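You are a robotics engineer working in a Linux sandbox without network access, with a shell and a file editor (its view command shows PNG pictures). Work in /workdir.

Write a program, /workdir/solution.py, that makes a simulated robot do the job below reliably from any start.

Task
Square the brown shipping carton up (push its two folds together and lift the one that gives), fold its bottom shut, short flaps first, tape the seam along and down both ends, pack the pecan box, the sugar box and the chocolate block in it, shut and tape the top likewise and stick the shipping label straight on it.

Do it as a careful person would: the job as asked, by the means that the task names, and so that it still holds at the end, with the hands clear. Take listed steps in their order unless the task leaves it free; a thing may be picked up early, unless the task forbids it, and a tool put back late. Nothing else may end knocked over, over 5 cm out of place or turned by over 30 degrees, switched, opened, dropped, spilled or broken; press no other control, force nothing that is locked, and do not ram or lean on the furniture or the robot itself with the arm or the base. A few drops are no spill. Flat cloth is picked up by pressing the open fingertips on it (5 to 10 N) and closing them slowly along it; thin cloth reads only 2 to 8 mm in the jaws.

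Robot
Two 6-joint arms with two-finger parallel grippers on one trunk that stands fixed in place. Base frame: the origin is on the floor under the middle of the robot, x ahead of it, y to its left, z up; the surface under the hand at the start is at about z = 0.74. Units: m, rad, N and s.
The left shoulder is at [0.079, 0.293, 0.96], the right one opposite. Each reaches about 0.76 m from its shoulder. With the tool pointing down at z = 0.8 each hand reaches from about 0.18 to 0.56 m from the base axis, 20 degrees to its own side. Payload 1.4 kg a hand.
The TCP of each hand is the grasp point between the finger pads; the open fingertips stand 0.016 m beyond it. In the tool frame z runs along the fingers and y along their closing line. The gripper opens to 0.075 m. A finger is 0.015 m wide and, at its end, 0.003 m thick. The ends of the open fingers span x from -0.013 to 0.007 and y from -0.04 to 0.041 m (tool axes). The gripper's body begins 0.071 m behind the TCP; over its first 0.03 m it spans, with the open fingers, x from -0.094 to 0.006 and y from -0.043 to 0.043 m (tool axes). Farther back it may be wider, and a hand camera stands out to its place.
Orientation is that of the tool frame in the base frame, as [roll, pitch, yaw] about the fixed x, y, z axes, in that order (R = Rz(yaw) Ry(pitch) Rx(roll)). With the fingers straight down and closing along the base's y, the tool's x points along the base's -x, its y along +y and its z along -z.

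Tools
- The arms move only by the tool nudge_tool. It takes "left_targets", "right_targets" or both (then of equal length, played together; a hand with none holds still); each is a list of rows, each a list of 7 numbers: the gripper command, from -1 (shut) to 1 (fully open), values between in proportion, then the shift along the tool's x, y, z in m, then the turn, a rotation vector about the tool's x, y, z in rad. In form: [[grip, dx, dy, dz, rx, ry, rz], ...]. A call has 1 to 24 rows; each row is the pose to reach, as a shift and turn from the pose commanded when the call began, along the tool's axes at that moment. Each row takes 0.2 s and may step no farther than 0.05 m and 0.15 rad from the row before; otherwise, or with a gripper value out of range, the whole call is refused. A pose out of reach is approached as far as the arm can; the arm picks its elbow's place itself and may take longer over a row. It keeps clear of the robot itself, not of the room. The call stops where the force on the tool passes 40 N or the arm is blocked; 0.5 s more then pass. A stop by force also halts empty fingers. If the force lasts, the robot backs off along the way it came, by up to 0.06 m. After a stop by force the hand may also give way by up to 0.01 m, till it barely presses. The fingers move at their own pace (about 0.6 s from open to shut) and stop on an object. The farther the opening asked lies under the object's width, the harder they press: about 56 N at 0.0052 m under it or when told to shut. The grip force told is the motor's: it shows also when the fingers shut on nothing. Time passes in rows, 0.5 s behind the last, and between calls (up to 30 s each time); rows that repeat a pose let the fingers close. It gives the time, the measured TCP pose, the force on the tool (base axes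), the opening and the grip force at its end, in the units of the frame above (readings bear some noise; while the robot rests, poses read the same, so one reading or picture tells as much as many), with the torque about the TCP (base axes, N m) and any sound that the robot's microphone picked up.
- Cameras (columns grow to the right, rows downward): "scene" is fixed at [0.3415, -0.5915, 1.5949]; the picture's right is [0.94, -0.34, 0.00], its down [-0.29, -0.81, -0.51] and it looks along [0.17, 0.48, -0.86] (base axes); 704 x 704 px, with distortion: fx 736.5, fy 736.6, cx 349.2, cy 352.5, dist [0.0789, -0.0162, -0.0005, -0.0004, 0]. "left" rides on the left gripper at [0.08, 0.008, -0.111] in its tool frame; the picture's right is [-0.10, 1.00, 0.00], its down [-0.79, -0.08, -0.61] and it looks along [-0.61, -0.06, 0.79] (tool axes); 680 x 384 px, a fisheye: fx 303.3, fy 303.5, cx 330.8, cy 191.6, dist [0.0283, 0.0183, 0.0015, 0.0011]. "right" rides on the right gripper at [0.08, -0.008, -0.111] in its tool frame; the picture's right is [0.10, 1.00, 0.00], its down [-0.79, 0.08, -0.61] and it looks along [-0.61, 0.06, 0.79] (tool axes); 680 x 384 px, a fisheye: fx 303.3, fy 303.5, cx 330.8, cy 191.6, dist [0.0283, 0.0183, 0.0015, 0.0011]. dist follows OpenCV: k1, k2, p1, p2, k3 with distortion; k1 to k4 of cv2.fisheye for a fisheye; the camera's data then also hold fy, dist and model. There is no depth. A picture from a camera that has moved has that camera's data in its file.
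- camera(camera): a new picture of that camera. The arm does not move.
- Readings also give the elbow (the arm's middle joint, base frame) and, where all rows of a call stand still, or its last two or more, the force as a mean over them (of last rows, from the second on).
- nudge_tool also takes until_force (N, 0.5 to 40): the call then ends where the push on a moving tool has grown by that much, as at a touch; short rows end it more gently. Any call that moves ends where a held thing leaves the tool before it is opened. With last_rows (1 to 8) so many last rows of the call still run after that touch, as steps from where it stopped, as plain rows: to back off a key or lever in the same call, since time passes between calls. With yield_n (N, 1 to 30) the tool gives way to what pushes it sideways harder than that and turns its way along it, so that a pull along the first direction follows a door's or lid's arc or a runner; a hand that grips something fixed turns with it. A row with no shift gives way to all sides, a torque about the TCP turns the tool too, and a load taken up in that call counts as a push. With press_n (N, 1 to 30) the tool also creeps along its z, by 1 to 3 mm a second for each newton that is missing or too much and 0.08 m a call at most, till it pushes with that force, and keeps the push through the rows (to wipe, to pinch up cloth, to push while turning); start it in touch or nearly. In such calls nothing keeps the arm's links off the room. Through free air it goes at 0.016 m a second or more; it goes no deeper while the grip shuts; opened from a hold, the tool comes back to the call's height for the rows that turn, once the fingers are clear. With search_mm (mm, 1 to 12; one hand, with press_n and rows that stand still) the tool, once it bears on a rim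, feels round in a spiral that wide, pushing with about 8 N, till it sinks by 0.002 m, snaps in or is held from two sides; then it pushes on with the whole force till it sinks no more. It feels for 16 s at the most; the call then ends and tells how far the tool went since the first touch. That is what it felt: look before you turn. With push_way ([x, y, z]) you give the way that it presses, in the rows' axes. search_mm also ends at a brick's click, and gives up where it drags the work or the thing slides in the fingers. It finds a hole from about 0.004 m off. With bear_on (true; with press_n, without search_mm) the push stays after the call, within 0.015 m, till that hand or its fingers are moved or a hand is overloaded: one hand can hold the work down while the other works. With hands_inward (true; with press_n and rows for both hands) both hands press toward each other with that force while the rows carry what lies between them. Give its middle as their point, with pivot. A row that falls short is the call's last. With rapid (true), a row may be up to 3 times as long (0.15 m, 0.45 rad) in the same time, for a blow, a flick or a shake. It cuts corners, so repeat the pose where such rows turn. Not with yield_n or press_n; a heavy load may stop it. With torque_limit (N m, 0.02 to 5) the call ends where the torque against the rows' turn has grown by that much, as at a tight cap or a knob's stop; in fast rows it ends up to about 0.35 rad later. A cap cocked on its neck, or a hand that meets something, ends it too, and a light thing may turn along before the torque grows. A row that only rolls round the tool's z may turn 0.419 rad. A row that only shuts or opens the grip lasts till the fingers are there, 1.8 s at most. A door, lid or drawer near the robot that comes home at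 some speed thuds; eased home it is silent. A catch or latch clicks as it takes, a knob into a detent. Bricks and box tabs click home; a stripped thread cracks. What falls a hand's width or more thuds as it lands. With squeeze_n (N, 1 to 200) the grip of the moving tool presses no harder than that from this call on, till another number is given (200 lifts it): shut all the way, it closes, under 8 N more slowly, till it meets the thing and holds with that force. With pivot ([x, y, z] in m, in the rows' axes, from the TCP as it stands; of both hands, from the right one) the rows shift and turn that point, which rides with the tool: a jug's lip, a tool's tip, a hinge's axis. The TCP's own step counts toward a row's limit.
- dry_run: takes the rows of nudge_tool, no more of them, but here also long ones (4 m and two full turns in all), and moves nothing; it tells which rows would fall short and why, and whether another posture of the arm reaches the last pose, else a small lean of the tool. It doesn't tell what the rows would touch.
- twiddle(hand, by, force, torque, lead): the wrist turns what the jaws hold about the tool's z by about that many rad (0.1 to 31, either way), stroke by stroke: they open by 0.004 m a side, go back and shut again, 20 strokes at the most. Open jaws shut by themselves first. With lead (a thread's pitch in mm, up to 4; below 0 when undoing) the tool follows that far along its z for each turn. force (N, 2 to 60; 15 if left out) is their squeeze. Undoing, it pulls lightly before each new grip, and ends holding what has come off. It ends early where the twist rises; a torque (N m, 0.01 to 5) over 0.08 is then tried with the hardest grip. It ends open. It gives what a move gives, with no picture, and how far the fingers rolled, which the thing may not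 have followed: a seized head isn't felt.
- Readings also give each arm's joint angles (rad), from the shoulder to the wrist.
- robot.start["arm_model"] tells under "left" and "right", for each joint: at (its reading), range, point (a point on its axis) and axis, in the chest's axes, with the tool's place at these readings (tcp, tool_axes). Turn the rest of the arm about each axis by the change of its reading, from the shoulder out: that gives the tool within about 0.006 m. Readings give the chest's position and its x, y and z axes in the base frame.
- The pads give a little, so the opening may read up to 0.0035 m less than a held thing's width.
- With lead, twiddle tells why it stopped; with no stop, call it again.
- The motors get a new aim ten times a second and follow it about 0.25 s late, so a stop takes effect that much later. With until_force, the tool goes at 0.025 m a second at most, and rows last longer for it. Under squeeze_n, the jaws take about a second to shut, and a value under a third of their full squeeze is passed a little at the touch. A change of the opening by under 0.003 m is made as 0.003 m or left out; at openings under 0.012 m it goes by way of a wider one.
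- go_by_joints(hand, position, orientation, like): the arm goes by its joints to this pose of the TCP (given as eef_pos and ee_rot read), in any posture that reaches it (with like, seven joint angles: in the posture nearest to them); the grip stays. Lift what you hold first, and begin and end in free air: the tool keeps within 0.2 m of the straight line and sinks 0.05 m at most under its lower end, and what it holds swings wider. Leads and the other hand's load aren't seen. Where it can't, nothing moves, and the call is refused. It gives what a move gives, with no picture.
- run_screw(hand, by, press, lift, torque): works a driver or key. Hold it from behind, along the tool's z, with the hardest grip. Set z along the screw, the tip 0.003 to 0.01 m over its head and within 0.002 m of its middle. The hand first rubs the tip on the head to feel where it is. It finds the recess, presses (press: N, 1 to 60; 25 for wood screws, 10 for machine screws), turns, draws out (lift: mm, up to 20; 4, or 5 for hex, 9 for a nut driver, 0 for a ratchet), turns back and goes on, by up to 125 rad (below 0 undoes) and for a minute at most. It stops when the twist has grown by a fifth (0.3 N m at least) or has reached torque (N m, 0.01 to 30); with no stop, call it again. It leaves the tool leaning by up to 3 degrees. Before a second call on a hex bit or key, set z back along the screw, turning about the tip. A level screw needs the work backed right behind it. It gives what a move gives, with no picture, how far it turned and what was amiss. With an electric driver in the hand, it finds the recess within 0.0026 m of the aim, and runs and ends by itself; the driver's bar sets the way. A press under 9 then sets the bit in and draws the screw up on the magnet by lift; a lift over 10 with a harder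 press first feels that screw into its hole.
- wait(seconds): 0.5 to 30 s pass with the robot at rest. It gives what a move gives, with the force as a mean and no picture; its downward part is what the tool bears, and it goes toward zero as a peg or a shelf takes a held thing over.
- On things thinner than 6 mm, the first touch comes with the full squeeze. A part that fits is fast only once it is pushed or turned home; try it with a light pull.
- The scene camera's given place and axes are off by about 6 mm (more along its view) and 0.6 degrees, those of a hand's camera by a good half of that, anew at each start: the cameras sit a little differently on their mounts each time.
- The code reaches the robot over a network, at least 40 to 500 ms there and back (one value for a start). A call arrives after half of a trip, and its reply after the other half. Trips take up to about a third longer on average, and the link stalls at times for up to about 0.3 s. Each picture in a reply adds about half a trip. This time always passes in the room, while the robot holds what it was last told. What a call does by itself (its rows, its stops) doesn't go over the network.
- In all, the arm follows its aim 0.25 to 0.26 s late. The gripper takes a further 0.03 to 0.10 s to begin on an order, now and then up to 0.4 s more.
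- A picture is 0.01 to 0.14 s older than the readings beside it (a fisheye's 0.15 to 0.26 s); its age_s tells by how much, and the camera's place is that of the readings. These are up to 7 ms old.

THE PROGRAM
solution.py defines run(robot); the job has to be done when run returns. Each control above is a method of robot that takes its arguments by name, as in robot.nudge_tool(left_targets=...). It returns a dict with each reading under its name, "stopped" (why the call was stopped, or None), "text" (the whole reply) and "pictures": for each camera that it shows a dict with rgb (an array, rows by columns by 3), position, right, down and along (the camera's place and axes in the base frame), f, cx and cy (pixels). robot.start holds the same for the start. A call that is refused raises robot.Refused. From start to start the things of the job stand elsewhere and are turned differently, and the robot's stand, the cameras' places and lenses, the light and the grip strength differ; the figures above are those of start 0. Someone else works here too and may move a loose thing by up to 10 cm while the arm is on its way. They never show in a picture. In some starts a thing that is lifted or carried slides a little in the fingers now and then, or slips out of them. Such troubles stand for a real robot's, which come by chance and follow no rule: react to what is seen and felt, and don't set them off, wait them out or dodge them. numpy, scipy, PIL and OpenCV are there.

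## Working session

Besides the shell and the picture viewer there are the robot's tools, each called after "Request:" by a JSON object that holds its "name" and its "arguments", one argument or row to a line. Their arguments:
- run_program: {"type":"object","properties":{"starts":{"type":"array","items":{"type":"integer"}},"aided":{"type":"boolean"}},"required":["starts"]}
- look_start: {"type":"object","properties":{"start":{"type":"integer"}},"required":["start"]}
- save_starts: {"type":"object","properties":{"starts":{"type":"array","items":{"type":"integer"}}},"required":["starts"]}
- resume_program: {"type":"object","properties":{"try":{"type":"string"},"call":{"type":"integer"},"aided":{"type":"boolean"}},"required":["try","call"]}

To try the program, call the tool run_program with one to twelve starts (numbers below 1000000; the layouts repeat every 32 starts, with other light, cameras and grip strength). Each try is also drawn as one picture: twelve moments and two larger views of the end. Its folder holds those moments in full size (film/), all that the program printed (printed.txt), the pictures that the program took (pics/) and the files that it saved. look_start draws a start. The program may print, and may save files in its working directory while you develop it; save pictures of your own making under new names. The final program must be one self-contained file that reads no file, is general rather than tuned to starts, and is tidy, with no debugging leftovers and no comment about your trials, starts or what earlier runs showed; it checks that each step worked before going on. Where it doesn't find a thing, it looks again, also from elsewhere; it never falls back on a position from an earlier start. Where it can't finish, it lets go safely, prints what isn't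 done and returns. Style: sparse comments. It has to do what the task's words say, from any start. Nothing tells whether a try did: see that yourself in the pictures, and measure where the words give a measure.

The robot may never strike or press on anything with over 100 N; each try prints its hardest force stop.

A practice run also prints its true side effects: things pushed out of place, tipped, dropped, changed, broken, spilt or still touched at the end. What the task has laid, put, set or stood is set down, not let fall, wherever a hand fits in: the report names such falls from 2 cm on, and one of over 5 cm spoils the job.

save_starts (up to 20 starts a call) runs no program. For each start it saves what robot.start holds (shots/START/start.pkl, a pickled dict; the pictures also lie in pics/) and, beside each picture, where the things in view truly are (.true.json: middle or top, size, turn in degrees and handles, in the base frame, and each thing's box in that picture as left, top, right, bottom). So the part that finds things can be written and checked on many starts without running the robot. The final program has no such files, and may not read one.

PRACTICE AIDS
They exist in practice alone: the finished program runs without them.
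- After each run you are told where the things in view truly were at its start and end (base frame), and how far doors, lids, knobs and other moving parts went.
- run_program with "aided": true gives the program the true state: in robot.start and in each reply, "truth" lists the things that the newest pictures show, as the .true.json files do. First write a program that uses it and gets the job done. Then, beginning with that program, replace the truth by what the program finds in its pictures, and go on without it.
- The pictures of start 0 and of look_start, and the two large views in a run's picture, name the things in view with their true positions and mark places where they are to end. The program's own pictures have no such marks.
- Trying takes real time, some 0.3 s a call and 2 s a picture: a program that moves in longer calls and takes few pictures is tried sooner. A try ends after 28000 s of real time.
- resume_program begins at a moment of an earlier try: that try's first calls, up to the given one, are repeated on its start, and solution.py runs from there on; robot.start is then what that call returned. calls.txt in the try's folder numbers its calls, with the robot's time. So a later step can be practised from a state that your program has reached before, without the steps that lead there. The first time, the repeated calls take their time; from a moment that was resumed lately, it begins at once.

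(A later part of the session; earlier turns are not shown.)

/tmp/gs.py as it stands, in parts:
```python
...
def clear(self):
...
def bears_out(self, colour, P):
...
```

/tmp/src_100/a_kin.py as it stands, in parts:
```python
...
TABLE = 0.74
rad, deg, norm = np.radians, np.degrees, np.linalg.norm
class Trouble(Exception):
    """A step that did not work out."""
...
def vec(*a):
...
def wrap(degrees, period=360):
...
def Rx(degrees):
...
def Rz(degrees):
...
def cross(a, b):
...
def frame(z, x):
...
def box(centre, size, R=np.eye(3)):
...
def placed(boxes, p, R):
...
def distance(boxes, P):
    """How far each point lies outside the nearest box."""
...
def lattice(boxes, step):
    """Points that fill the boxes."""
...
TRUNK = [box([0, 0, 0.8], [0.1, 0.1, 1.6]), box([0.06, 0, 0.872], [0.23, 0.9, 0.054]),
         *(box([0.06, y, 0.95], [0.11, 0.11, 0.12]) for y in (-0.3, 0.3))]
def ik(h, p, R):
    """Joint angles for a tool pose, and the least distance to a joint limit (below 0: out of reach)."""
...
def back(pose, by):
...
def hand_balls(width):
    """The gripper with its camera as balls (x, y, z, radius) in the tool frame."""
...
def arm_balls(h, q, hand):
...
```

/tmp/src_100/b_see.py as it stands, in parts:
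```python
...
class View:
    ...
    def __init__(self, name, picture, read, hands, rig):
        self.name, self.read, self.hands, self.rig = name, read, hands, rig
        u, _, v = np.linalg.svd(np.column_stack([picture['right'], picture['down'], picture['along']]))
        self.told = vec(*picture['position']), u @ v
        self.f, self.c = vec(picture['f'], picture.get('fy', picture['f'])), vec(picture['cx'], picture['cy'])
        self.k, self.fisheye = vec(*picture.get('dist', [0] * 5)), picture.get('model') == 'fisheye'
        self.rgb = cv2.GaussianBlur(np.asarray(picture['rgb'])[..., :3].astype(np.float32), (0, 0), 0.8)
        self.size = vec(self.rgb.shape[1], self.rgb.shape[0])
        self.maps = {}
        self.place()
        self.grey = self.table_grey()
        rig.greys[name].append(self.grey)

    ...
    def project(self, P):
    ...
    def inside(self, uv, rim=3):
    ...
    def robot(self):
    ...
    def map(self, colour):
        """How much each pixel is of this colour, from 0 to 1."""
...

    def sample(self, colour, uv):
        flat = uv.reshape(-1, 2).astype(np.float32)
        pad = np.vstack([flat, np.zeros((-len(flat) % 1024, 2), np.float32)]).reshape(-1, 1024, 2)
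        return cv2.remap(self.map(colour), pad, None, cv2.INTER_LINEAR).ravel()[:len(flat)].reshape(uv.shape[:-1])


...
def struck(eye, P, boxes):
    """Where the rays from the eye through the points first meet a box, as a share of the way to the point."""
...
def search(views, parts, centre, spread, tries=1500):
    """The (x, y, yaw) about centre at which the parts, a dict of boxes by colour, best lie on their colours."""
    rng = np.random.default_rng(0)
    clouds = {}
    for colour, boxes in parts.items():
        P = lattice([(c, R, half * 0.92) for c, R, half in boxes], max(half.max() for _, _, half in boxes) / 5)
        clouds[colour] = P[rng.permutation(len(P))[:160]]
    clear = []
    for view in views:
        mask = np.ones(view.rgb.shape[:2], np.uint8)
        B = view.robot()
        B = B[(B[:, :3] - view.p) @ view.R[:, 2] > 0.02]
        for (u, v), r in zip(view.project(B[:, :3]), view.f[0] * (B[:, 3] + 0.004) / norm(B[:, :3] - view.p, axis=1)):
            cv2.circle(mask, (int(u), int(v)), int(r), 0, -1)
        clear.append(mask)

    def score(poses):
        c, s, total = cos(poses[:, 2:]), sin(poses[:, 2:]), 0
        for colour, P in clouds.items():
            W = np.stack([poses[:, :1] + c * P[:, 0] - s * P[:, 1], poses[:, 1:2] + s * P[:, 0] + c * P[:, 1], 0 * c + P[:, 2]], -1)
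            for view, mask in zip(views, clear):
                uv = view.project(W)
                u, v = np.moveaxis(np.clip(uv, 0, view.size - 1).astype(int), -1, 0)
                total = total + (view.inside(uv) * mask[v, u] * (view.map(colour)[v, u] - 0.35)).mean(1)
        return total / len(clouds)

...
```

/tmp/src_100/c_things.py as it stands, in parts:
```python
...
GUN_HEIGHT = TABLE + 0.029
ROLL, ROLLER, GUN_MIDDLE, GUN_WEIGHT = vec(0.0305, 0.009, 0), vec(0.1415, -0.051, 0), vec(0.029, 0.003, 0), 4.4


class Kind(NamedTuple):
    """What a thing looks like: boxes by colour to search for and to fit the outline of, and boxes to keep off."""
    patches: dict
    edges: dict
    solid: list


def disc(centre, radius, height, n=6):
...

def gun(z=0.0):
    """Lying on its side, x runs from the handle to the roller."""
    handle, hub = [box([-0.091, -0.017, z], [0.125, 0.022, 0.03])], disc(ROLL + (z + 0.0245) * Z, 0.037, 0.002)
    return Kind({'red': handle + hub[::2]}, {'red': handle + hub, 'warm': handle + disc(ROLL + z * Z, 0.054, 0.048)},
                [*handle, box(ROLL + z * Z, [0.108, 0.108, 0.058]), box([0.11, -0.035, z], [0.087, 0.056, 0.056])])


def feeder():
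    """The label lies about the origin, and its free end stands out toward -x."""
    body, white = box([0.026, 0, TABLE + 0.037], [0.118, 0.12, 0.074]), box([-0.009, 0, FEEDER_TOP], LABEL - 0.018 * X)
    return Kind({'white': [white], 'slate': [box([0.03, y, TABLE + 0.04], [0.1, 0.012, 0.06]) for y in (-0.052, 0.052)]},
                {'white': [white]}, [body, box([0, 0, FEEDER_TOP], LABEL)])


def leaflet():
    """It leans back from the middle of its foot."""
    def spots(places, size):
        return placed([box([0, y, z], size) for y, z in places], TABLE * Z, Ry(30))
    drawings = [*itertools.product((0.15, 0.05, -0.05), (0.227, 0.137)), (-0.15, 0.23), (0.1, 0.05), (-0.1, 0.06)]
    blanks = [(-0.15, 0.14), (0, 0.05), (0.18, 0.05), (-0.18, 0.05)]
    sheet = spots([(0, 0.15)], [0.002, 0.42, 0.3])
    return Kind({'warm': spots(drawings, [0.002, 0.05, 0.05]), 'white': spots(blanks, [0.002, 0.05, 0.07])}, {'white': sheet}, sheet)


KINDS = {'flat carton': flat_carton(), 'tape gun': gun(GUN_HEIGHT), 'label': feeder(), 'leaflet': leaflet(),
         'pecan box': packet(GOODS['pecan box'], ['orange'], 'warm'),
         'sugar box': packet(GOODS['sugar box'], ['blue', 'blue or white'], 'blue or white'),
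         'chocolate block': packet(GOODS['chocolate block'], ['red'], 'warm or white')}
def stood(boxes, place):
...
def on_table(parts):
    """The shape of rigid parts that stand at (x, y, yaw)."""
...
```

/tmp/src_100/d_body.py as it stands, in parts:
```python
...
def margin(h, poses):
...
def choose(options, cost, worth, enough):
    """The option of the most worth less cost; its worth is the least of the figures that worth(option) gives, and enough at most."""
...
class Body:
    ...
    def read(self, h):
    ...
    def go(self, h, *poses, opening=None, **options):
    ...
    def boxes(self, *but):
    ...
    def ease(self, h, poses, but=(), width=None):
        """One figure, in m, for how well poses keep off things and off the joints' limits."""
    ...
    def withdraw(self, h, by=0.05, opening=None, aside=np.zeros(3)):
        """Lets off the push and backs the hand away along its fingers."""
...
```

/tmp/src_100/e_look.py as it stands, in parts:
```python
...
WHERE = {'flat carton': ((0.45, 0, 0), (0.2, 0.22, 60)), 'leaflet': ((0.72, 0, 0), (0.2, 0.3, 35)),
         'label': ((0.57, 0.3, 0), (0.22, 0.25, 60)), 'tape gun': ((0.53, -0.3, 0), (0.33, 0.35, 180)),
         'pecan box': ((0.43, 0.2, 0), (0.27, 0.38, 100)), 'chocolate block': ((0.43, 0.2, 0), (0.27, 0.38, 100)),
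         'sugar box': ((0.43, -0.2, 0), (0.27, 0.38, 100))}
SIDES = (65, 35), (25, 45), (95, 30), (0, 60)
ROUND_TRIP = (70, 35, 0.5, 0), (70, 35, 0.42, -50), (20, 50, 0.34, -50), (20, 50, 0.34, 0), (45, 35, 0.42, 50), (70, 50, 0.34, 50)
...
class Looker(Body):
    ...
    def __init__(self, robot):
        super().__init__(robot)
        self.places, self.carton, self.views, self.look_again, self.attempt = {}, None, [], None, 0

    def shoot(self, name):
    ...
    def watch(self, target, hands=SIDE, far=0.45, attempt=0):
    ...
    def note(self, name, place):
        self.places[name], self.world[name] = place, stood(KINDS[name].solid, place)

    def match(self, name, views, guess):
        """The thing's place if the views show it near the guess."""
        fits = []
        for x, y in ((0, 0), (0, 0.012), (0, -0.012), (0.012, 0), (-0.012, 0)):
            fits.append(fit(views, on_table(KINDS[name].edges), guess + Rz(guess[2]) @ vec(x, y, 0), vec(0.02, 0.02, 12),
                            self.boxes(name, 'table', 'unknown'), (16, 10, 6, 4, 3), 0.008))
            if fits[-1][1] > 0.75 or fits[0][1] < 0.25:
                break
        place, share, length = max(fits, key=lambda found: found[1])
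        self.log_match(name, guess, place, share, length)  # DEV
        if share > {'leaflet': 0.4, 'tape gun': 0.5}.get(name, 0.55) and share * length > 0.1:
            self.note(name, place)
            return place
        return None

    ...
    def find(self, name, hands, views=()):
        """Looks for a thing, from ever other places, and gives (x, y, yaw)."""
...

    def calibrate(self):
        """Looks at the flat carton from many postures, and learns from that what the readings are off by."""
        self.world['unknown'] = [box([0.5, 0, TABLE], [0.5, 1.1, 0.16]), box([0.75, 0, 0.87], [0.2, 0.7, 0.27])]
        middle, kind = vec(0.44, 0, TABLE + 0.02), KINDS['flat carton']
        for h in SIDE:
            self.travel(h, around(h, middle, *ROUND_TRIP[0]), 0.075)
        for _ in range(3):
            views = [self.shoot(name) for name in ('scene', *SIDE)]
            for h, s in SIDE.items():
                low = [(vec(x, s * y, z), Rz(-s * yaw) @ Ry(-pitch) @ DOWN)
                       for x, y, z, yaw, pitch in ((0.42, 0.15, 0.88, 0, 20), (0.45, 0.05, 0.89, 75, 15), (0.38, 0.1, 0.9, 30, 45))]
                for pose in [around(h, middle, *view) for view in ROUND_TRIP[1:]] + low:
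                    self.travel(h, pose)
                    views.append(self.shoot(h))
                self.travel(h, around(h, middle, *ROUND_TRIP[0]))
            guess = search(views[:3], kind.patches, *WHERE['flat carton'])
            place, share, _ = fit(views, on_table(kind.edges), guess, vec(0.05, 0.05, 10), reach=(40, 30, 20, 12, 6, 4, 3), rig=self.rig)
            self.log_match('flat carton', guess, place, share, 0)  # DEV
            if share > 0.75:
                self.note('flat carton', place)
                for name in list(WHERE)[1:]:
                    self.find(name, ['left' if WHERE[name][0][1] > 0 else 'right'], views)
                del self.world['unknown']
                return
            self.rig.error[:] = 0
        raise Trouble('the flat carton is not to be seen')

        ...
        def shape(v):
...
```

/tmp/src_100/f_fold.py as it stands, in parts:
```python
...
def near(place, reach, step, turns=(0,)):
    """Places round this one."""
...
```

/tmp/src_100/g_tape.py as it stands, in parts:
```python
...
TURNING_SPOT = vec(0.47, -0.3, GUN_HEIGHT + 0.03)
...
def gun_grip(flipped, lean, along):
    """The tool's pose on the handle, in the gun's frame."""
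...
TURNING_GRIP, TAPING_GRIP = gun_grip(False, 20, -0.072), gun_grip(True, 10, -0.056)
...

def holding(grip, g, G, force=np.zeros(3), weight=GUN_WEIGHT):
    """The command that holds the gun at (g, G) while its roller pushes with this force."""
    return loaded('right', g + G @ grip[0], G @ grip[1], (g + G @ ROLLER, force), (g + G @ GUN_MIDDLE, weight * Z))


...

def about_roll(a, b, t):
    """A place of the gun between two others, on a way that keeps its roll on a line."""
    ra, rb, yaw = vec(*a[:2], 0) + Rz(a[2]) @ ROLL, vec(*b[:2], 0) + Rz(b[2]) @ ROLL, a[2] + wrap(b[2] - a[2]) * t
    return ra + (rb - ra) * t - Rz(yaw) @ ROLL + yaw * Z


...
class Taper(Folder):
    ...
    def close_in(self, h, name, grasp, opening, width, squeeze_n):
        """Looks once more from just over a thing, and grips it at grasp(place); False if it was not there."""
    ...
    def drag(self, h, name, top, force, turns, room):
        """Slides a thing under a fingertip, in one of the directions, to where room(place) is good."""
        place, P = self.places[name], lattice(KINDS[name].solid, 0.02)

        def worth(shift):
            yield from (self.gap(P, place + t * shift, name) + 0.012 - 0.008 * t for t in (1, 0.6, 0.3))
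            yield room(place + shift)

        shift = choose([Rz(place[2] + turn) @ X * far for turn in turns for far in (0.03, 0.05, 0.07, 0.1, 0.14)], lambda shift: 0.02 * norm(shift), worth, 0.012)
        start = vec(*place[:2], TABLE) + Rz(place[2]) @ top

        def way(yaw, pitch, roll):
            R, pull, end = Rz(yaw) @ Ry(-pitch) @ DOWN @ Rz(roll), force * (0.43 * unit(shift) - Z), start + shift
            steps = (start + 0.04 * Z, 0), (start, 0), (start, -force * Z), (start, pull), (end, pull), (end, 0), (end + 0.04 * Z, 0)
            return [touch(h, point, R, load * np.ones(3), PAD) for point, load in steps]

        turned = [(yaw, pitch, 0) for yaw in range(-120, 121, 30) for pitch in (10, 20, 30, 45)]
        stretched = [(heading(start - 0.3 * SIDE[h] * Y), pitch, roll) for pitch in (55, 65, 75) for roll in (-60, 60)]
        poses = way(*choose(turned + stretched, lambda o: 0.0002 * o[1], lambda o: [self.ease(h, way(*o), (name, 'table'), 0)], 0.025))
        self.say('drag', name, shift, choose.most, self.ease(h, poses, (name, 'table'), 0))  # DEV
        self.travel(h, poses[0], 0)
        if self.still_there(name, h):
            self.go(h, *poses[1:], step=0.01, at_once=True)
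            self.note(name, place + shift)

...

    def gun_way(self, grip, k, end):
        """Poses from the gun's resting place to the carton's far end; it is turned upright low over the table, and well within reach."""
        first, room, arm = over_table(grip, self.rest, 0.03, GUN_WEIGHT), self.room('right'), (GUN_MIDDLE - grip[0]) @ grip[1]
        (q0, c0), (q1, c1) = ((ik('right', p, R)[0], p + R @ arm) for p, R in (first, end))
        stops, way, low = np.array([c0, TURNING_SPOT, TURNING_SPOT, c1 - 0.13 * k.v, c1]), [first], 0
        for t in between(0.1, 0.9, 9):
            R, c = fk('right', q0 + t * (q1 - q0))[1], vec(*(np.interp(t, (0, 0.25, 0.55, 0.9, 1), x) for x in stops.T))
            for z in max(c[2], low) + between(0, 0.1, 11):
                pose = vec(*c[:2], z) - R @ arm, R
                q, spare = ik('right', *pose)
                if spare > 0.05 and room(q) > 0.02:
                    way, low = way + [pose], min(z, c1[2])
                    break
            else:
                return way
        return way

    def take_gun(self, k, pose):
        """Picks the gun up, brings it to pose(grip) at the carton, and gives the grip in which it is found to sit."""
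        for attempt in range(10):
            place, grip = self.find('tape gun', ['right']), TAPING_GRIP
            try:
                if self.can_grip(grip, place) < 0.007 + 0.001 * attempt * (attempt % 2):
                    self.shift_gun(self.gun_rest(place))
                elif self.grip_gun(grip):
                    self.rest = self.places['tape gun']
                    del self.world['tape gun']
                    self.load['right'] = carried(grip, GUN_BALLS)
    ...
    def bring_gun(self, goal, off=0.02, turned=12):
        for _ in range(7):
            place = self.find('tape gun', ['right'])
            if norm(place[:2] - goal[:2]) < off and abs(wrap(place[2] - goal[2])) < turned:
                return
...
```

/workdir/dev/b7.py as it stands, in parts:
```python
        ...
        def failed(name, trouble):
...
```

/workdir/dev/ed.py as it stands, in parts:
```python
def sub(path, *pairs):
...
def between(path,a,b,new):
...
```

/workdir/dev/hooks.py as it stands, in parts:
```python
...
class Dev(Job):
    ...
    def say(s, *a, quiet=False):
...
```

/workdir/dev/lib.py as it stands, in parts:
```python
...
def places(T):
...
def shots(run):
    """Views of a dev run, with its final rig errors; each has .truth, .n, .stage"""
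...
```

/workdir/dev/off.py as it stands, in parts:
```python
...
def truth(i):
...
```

View /tmp/a.png

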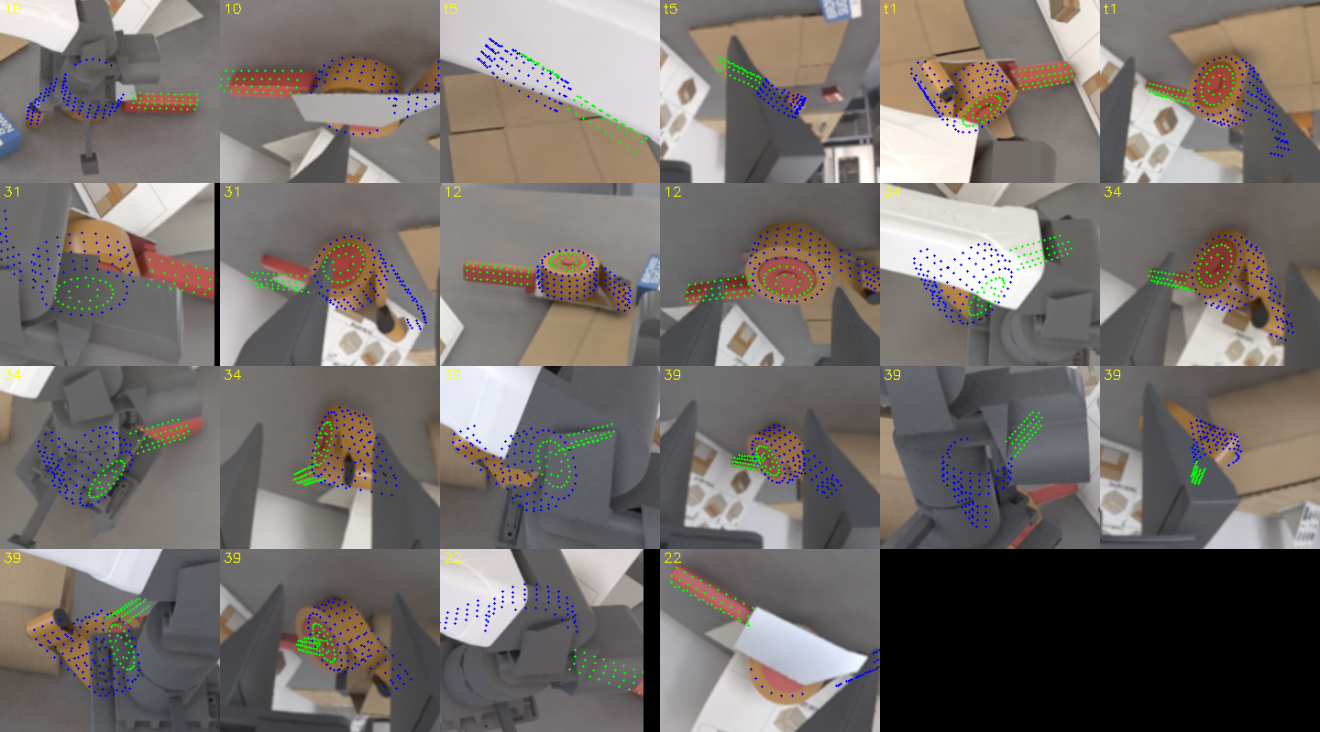

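```bash
cd /workdir; cat > /tmp/e1.py <<'E'
exec(open('/workdir/dev/ed.py').read())
sub('src/b_see.py',
("        self.maps = {}\n", "        self.maps, self.clear = {}, None\n"),
("    def sample(self, colour, uv):", '''    def bears_out(self, colour, P):
        """Above 0 where a point shows the colour, below where it does not, and 0 where it is out of sight."""
        if self.clear is None:
            self.clear, B = np.ones(self.rgb.shape[:2], np.uint8), self.robot()
            B = B[(B[:, :3] - self.p) @ self.R[:, 2] > 0.02]
            for (u, v), r in zip(self.project(B[:, :3]), self.f[0] * (B[:, 3] + 0.004) / norm(B[:, :3] - self.p, axis=1)):
                cv2.circle(self.clear, (int(u), int(v)), int(r), 0, -1)
        uv = self.project(P)
        u, v = np.moveaxis(np.clip(uv, 0, self.size - 1).astype(int), -1, 0)
        return self.inside(uv) * self.clear[v, u] * (self.map(colour)[v, u] - 0.35)

    def sample(self, colour, uv):'''))
between('src/b_see.py', "    clear = []\n", "\n    def score(poses)", "")
between('src/b_see.py', "            for view, mask in zip(views, clear):", "        return total / len(clouds)",
"            total = total + sum(view.bears_out(colour, W).mean(1) for view in views)\n")
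sub('src/c_things.py',
("    solid: list\n", "    solid: list\n    least_share: float = 0.55\n"),
("{'white': sheet}, sheet)", "{'white': sheet}, sheet, 0.4)"),
("'tape gun': gun(GUN_HEIGHT),", "'tape gun': gun(),"))
between('src/c_things.py', "def gun(z=0.0):", "def feeder():", '''def gun(lie=None):
    """x runs from the handle to the roller, z toward the hub; it lies on its plate, unless another lie is given."""
    handle, hub, roll = [box([-0.091, -0.017, 0], [0.125, 0.022, 0.03])], disc(ROLL + 0.0245 * Z, 0.037, 0.002), disc(ROLL, 0.054, 0.048)
    nose = [box([0.11, -0.035, 0], [0.087, 0.056, 0.056])]
    if lie is None:
        at, edges = (GUN_HEIGHT * Z, np.eye(3)), {'red': handle + hub, 'warm': handle + roll}
        solid = [*handle, box(ROLL, [0.108, 0.108, 0.058]), *nose]
    else:
        at, edges = gun_at(lie * (0, 0, 0, 1, 1)), {'red': handle}
        solid = handle + disc(ROLL, 0.054, 0.054) + nose
        if abs(lie[4]) < 115:
            edges['orange'] = roll + [box([0.101, -0.007, 0], [0.12, 0.024, 0.048], Rz(-48))]
    return Kind({}, {colour: placed(boxes, *at) for colour, boxes in edges.items()}, placed(solid, *at), 0.5 if lie is None else 0.3)


def gun_at(lie):
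    """The origin and axes of a gun that touches the table, from its lie: x and y of its roll, yaw, pitch and tilt; also of many."""
    G = Rotation.from_euler('ZYX', lie[..., 2:], degrees=True).as_matrix()
    g = lie[..., :3] - G @ ROLL
    g[..., 2] = TABLE - (G[..., 2, :] @ GUN_HULL.T).min(-1)
    return g, G


def gun_skin():
    """Points on the gun's faces with their normals, by colour."""
    spokes, across, tape = [Rz(a) @ X for a in range(0, 360, 15)], (-0.018, -0.006, 0.006, 0.018), Rz(42) @ X
    strip = np.linspace(ROLL + 0.054 * tape, ROLLER + 0.01 * tape, 9)[3:]
    orange = [(ROLL + 0.054 * d + z * Z, d) for d in spokes for z in across] + [(ROLL + 0.046 * d + 0.024 * Z, 1.3 * Z) for d in spokes]
    orange += [(ROLL + 0.046 * d - 0.024 * Z, -Z) for d in spokes[3:10]] + [(ROLLER + 0.012 * d + z * Z, d) for d in spokes[::4] for z in across]
    orange += [(p + z * Z, s * tape) for p in strip for z in across for s in (1, -0.5)]
    red = [(ROLL + r * d + 0.025 * Z, Z) for r, n in ((0.031, 1), (0.016, 3)) for d in spokes[::n]]
    red += [(vec(x, -0.017, 0) + (n + s * cross(X, n)) * (0, 0.011, 0.015), n)
            for x in np.linspace(-0.148, -0.035, 10) for n in (Y, -Y, Z, -Z) for s in (-0.5, 0.5)]
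    plate = [(vec(x, y - 0.15 * x, -0.029), -Z) for x in np.linspace(-0.02, 0.08, 8) for y in (-0.025, -0.01, 0.005)]
    return {'orange': np.array(orange), 'red': np.array(red), 'white': np.array(plate)}


def search_gun(views, cover):
    """The lie in which the gun's faces best show their colours, and how many of their points do so."""
    rng, skin = np.random.default_rng(0), gun_skin()

    def score(lies, every):
        (g, G), total = gun_at(lies), 0
        faces = {colour: (rows[::every, 0] @ G.transpose(0, 2, 1) + g[:, None], rows[::every, 1] @ G.transpose(0, 2, 1))
                 for colour, rows in skin.items()}
        for view in views:
            shown = struck(view.p, g + G @ ROLL, cover) > 1
            for colour, (P, N) in faces.items():
                facing = np.maximum(0, (N * (view.p - P)).sum(-1) / norm(view.p - P, axis=-1))
                total = total + shown * (facing * view.bears_out(colour, P)).sum(1)
        return total * every

    rests = np.array([(0, 0), (0, 0), (0, 180), (-21, -90), (-7, 90), (-10, -45), (0, 45)])
    lies = np.column_stack([rng.uniform((0.2, -0.72, -180), (0.87, 0.05, 180), (12000, 3)), rests[rng.integers(len(rests), size=12000)]])
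    scores, shake = score(lies, 7), vec(0.02, 0.02, 30, 8, 25)
    for n in np.geomspace(100, 3, 18).astype(int):
        tried = lies[np.argsort(-scores)[:n], None] + rng.normal(size=(n, 700 // n, 5)) * shake * (np.arange(700 // n) > 0)[:, None]
        scores = score(tried.reshape(-1, 5), 3 if n > 20 else 1).reshape(n, -1)
        lies, scores, shake = tried[np.arange(n), scores.argmax(1)], scores.max(1), shake * 0.86
    return wrap(lies[scores.argmax()]), scores.max()


''')
sub('src/c_things.py',
("vec(0.029, 0.003, 0), 4.4\n", '''vec(0.029, 0.003, 0), 4.4
GUN_HULL = np.array([*(ROLL + 0.054 * Rz(a) @ X + z * Z for a in range(0, 360, 15) for z in (-0.024, 0.024)),
                     *(ROLL + vec(x, y, -0.029) for x, y in ((-0.07, -0.03), (0, 0.03), (0.11, -0.06))),
                     *(ROLLER + vec(x, y, z) for x, y in ((0.012, 0), (0, -0.012)) for z in (-0.026, 0.026)),
                     *itertools.product([-0.153], (-0.028, -0.006), (-0.015, 0.015))])
'''))
sub('src/e_look.py',
("         'label': ((0.57, 0.3, 0), (0.22, 0.25, 60)), 'tape gun': ((0.53, -0.3, 0), (0.33, 0.35, 180)),\n"
 "         'pecan box': ((0.43, 0.2, 0), (0.27, 0.38, 100)), 'chocolate block': ((0.43, 0.2, 0), (0.27, 0.38, 100)),\n"
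 "         'sugar box': ((0.43, -0.2, 0), (0.27, 0.38, 100))}\n",
 "         'label': ((0.57, 0.3, 0), (0.22, 0.25, 60)), 'sugar box': ((0.43, -0.2, 0), (0.27, 0.38, 100)),\n"
 "         'pecan box': ((0.43, 0.2, 0), (0.27, 0.38, 100)), 'chocolate block': ((0.43, 0.2, 0), (0.27, 0.38, 100))}\n"
 "GUN_HAUNTS = (0.58, -0.25), (0.45, -0.5), (0.68, -0.35)\n"),
("        self.places, self.carton, self.views, self.look_again, self.attempt = {}, None, [], None, 0\n",
 "        self.kinds, self.places, self.carton, self.gun_lie = dict(KINDS), {}, None, None\n        self.views, self.look_again, self.attempt = [], None, 0\n"),
("stood(KINDS[name].solid, place)", "stood(self.kinds[name].solid, place)"),
("on_table(KINDS[name].edges), guess + Rz", "on_table(self.kinds[name].edges), guess + Rz"),
("share > {'leaflet': 0.4, 'tape gun': 0.5}.get(name, 0.55) and", "share > self.kinds[name].least_share and"),
("    def calibrate(self):", '''    def spot_gun(self, views=()):
        """Gives the gun's place. One that has tumbled is looked at from several sides, and its lie is noted."""
        name, seen = 'tape gun', list(views)
        about = self.places.get(name)
        for attempt in range(6):
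            if attempt or not views:
                views = self.watch(vec(*about[:2], TABLE + 0.03), ['right'], 0.36, attempt)
                seen = seen[-6:] + views
            about, score = search_gun(seen, [*TRUNK, *self.world.get('carton', ())])
            self.say('lie', about, score)  # DEV
            flat = np.abs(about[3:]).max() < 16
            if score < 20:
                about = GUN_HAUNTS[attempt % 3]
            elif flat or attempt > 1:
                self.gun_lie = None if flat else about
                self.kinds[name] = gun(self.gun_lie)
                place = self.match(name, views if flat else seen, vec(*gun_at(about)[0][:2], about[2]) if flat else about[:3])
                if place is not None:
                    return place
        raise Trouble('the tape gun is not to be seen')

    def calibrate(self):'''),
("                del self.world['unknown']\n", "                self.spot_gun(views[::2])\n                del self.world['unknown']\n"))
sub('src/g_tape.py',
("place, P = self.places[name], lattice(KINDS[name].solid, 0.02)", "place, P = self.places[name], lattice(self.kinds[name].solid, 0.02)"),
("def holding(grip,", '''def any_grips():
    """Grips on a gun however it lies, across its roll or its handle, each with the width that is held."""
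    for angle, s in itertools.product((-115, -100, -85, -70, -55, 70, 90, 110, 130), (1, -1)):
        d = Rz(angle) @ X
        yield (ROLL + 0.042 * d - 0.002 * Z, frame(-d, s * cross(Z, d))), 0.052
    for side, flipped, lean in itertools.product((0, 90, 180, 270), (True, False), (-40, -25, -10, 10, 30)):
        yield (vec(-0.06, -0.017, 0), Rx(side) @ gun_grip(flipped, lean, 0)[1]), 0.03 if side % 180 else 0.022


def holding(grip,'''),
("def about_roll(a, b, t):", '''def lying(grip, lie, up=0.0, weight=0.0):
    g, G = gun_at(lie)
    return holding(grip, g + up * Z, G, weight=weight)


def about_roll(a, b, t):'''),
("    def gun_way(self, grip, k, end):", '''    def right_gun(self):
        """Takes a gun that has tumbled to a clear spot, and rolls it there until it falls onto its plate, or at least onto its edge."""
        name, things = 'tape gun', self.boxes('table', 'tape gun')
        now = np.r_[self.places[name], self.gun_lie[3:]]

        def can_take(grip, width, lie):
            pose, own = lying(grip, lie), stood(self.kinds[name].solid, lie)
            B = [arm_balls('right', ik('right', *p)[0], hand_balls(0.075)) for p in (pose, back(pose, 0.06))]
            return min(self.ease('right', [pose, back(pose, 0.06)], ('table', name), width + 0.02),
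                       0.006 + min((distance(own, b[:, :3]) - b[:, 3]).min() for b in B))

        def way(now, goal):
            goal = now + wrap(goal - now)
            there = np.r_[goal[:3], now[3:]]
            return [*between(now, there, 5), *between(there, goal, 4)[1:]]

        def cost(option):
            goal = option[2]
            return 0.0001 * abs(goal[4]) + 0.015 * (abs(goal[4]) > 60) + 0.004 * (goal[4] > 60) + 0.03 * norm((goal[:3] - TURNING_SPOT)[:2])

        def worth(option):
            grip, width, goal = option
            lies, fallen = way(now, goal), vec(*goal[:2], 0) + 0.04 * np.sign(goal[4]) * Rz(goal[2]) @ -Y + goal[2] * Z
            yield 0.1 * margin('right', [lying(grip, goal), back(lying(grip, goal), 0.06)])
            yield self.ease('right', [lying(grip, goal), back(lying(grip, goal), 0.06)], (name,), width + 0.02) + 0.003
            for lie, spare in zip([np.r_[fallen, 0, 0], *lies[:0:-1]], (0, 0, 0, 0, 0, 0.005, 0.01, 0.02)):
                g, G = gun_at(lie)
                yield distance(things, g + GUN_HULL @ G.T).min() + spare
            yield self.ease('right', [lying(grip, lie, 0.012) for lie in lies[1:]], ('table', name), width) + 0.005
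            yield can_take(grip, width, now) + 0.005

        goals = [np.r_[place, -0.2 * abs(tilt) * (tilt < 0), tilt] for tilt in (-30, -45, 30, 45, -85, -98, 85, 98)
                 for place in near(vec(0.5, -0.34, now[2]), 0.1, 0.05, (0, -25, 25, -50, 50, -80, 80))]
        options = [(grip, width, goal) for grip, width in any_grips() if can_take(grip, width, now) > -0.002 for goal in goals]
        best = choose(options, cost, worth, 0.012)
        self.say('right', now, len(options) // len(goals), best and (best[1], best[2], np.array(list(worth(best))).min()))  # DEV
        if not best or min(worth(best)) < -0.003:
            top = gun_at(now)[0][2] - TABLE + np.interp(abs(now[4]), (0, 70, 110, 180), (0.026, 0.058, 0.058, 0.028))
            return self.drag('right', name, top * Z, 13, range(0, 360, 30), lambda place: -0.1 * norm((place - TURNING_SPOT)[:2]))
        grip, width, goal = best
        if self.close_in('right', name, lambda place: lying(grip, np.r_[place, now[3:]]), min(0.075, width + 0.034), width, 200):
            self.go('right', *(lying(grip, lie, 0.012, GUN_WEIGHT) for lie in way(np.r_[self.places[name], now[3:]], goal)), lying(grip, goal, 0, 2))
            self.note(name, goal[:3])
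            self.withdraw('right', 0.07, width + 0.02)

    def find_gun(self):
        """Gives the gun's place, once it lies on its plate."""
        for _ in range(8):
            place = self.spot_gun()
            if self.gun_lie is None:
                return place
            try:
                self.right_gun()
            except Trouble as trouble:
                print(trouble)
                self.failed('gun', trouble)  # DEV
                self.withdraw('right', 0.06, 0.075)
        raise Trouble('the tape gun cannot be laid flat')

    def gun_way(self, grip, k, end):'''),
("place, grip = self.find('tape gun', ['right']), TAPING_GRIP", "place, grip = self.find_gun(), TAPING_GRIP"),
("            place = self.find('tape gun', ['right'])\n", "            place = self.find_gun()\n"))
E
python3 /tmp/e1.py; cat > /tmp/t4.py <<'E'
exec(open('/workdir/dev/lib.py').read())
import os
for run in sys.argv[1:]:
    S,_=shots(run); V=[s() for s in S if s.stage==0][:19]; T=[v.truth['red tape gun'] for v in V if 'red tape gun' in v.truth]
    V=V[::2]; t0=time.time(); lie,sc=search_gun(V,TRUNK); g,G=gun_at(lie); t=T[0]
    print(run,lie.round(2),'e',((g-t['centre'])*1e3).round(),round(wrap(lie[2]-t['yaw'])),'score %.0f'%sc,'%.1fs'%(time.time()-t0),end=' | ')
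    # later single looks
    out=[]
    for a,b in zip(S,S[1:]):
        if a.stage in(4,10,12) and a.name=='scene' and b.name=='right' and b.n==a.n+1 and 'red tape gun' in b.truth and b.truth['red tape gun']['centre'][2]<0.78 and len(out)<5:
            t=b.truth['red tape gun']; lie,sc=search_gun([a(),b()],TRUNK); g,G=gun_at(lie)
            out.append('%d/%d/%d:%d'%(norm(g-t['centre'])*1e3,wrap(lie[2]-t['yaw']),np.abs(lie[3:]).max(),sc))
    print(*out,flush=True)
E
export OMP_NUM_THREADS=1; (python3 /tmp/t4.py $(ls runs | grep '^101') > /tmp/o1 & python3 /tmp/t4.py $(ls runs | grep '^099') > /tmp/o2; wait); cat /tmp/o1 /tmp/o2
```

```text
099_start0 [ 0.58 -0.41 -2.67  0.54  1.06] e [11. -7.  2.] -3 score 200 4.9s | 14/0/0:85 8/0/4:84 6/2/5:83 9/1/4:86 14/-1/0:85Traceback (most recent call last):
  File "/tmp/t4.py", line 5, in <module>
    V=V[::2]; t0=time.time(); lie,sc=search_gun(V,TRUNK); g,G=gun_at(lie); t=T[0]
                                                                             ~^^^
IndexError: list index out of range
Traceback (most recent call last):
  File "/tmp/t4.py", line 5, in <module>
    V=V[::2]; t0=time.time(); lie,sc=search_gun(V,TRUNK); g,G=gun_at(lie); t=T[0]
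                                                                             ~^^^
IndexError: list index out of range
```

```bash
cd /workdir; wc -l src/*.py; ls dev; cat src/x_job.py
```

```text
   217 src/a_kin.py
   278 src/b_see.py
   196 src/c_things.py
   242 src/d_body.py
   199 src/e_look.py
   437 src/f_fold.py
   465 src/g_tape.py
   142 src/h_pack.py
   124 src/i_label.py
    44 src/x_job.py
  2344 total
aid.py
all.sh
b1.py
b2.py
b3.py
b4.py
b5.py
b6.py
b7.py
box.py
build.py
cam.py
e1.py
e10.py
e11.py
e12.py
e13.py
e14.py
e15.py
e16.py
e17.py
e18.py
e19.py
e2.py
e20.py
e21.py
e22.py
e23.py
e24.py
e25.py
e26.py
e27.py
e28.py
e3.py
e4.py
e5.py
e6.py
e7.py
e8.py
e9.py
ed.py
fake.py
gz.py
hooks.py
jumps.py
kin.py
layouts.pkl
lib.py
lib0.py
log.py
mk.py
mont.py
mot.py
off.py
pic.py
pk.py
plan.py
sim.py
tp.py
v1.py
v2.py
v3.py
# ---------------------------------------------------------------- the job

class Job(Labeller):

    def survey(self):
        self.calibrate()
        self.home = self.places['tape gun']
        self.nearest = min(self.places[name][0] for name in GOODS)

    def steps(self):
        return [('find the things', self.survey),
                ('square the carton up', self.square),
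                ('stand it bottom up', self.stand_up),
                ("fold the bottom's short flaps", self.fold_short),
                ('shut and tape the bottom', self.seal),
                ('turn the carton over', self.turn_over),
                *((f'pack the {name}', partial(self.pack, name)) for name in GOODS),
                ("fold the top's short flaps", self.fold_short),
                ('shut and tape the top', self.seal),
                ('stick the label on', self.label),
                ('put the tape gun back', lambda: self.bring_gun(self.home))]

    def work(self):
        steps = self.steps()
        for i, (name, step) in enumerate(steps):
            if self.skip(i): continue  # DEV
            for self.attempt in range(8):
                try:
                    if self.look_again:
                        self.look_again()
                    step()
                    break
                except Trouble as trouble:
                    print(f'{name}: {trouble}')
                    self.failed(name, trouble)  # DEV
                    self.let_go()
            else:
                print('Not done:', '; '.join(name for name, _ in steps[i:]))
                return


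def run(robot):
    return develop(robot)  # DEV
    Job(robot).work()
```

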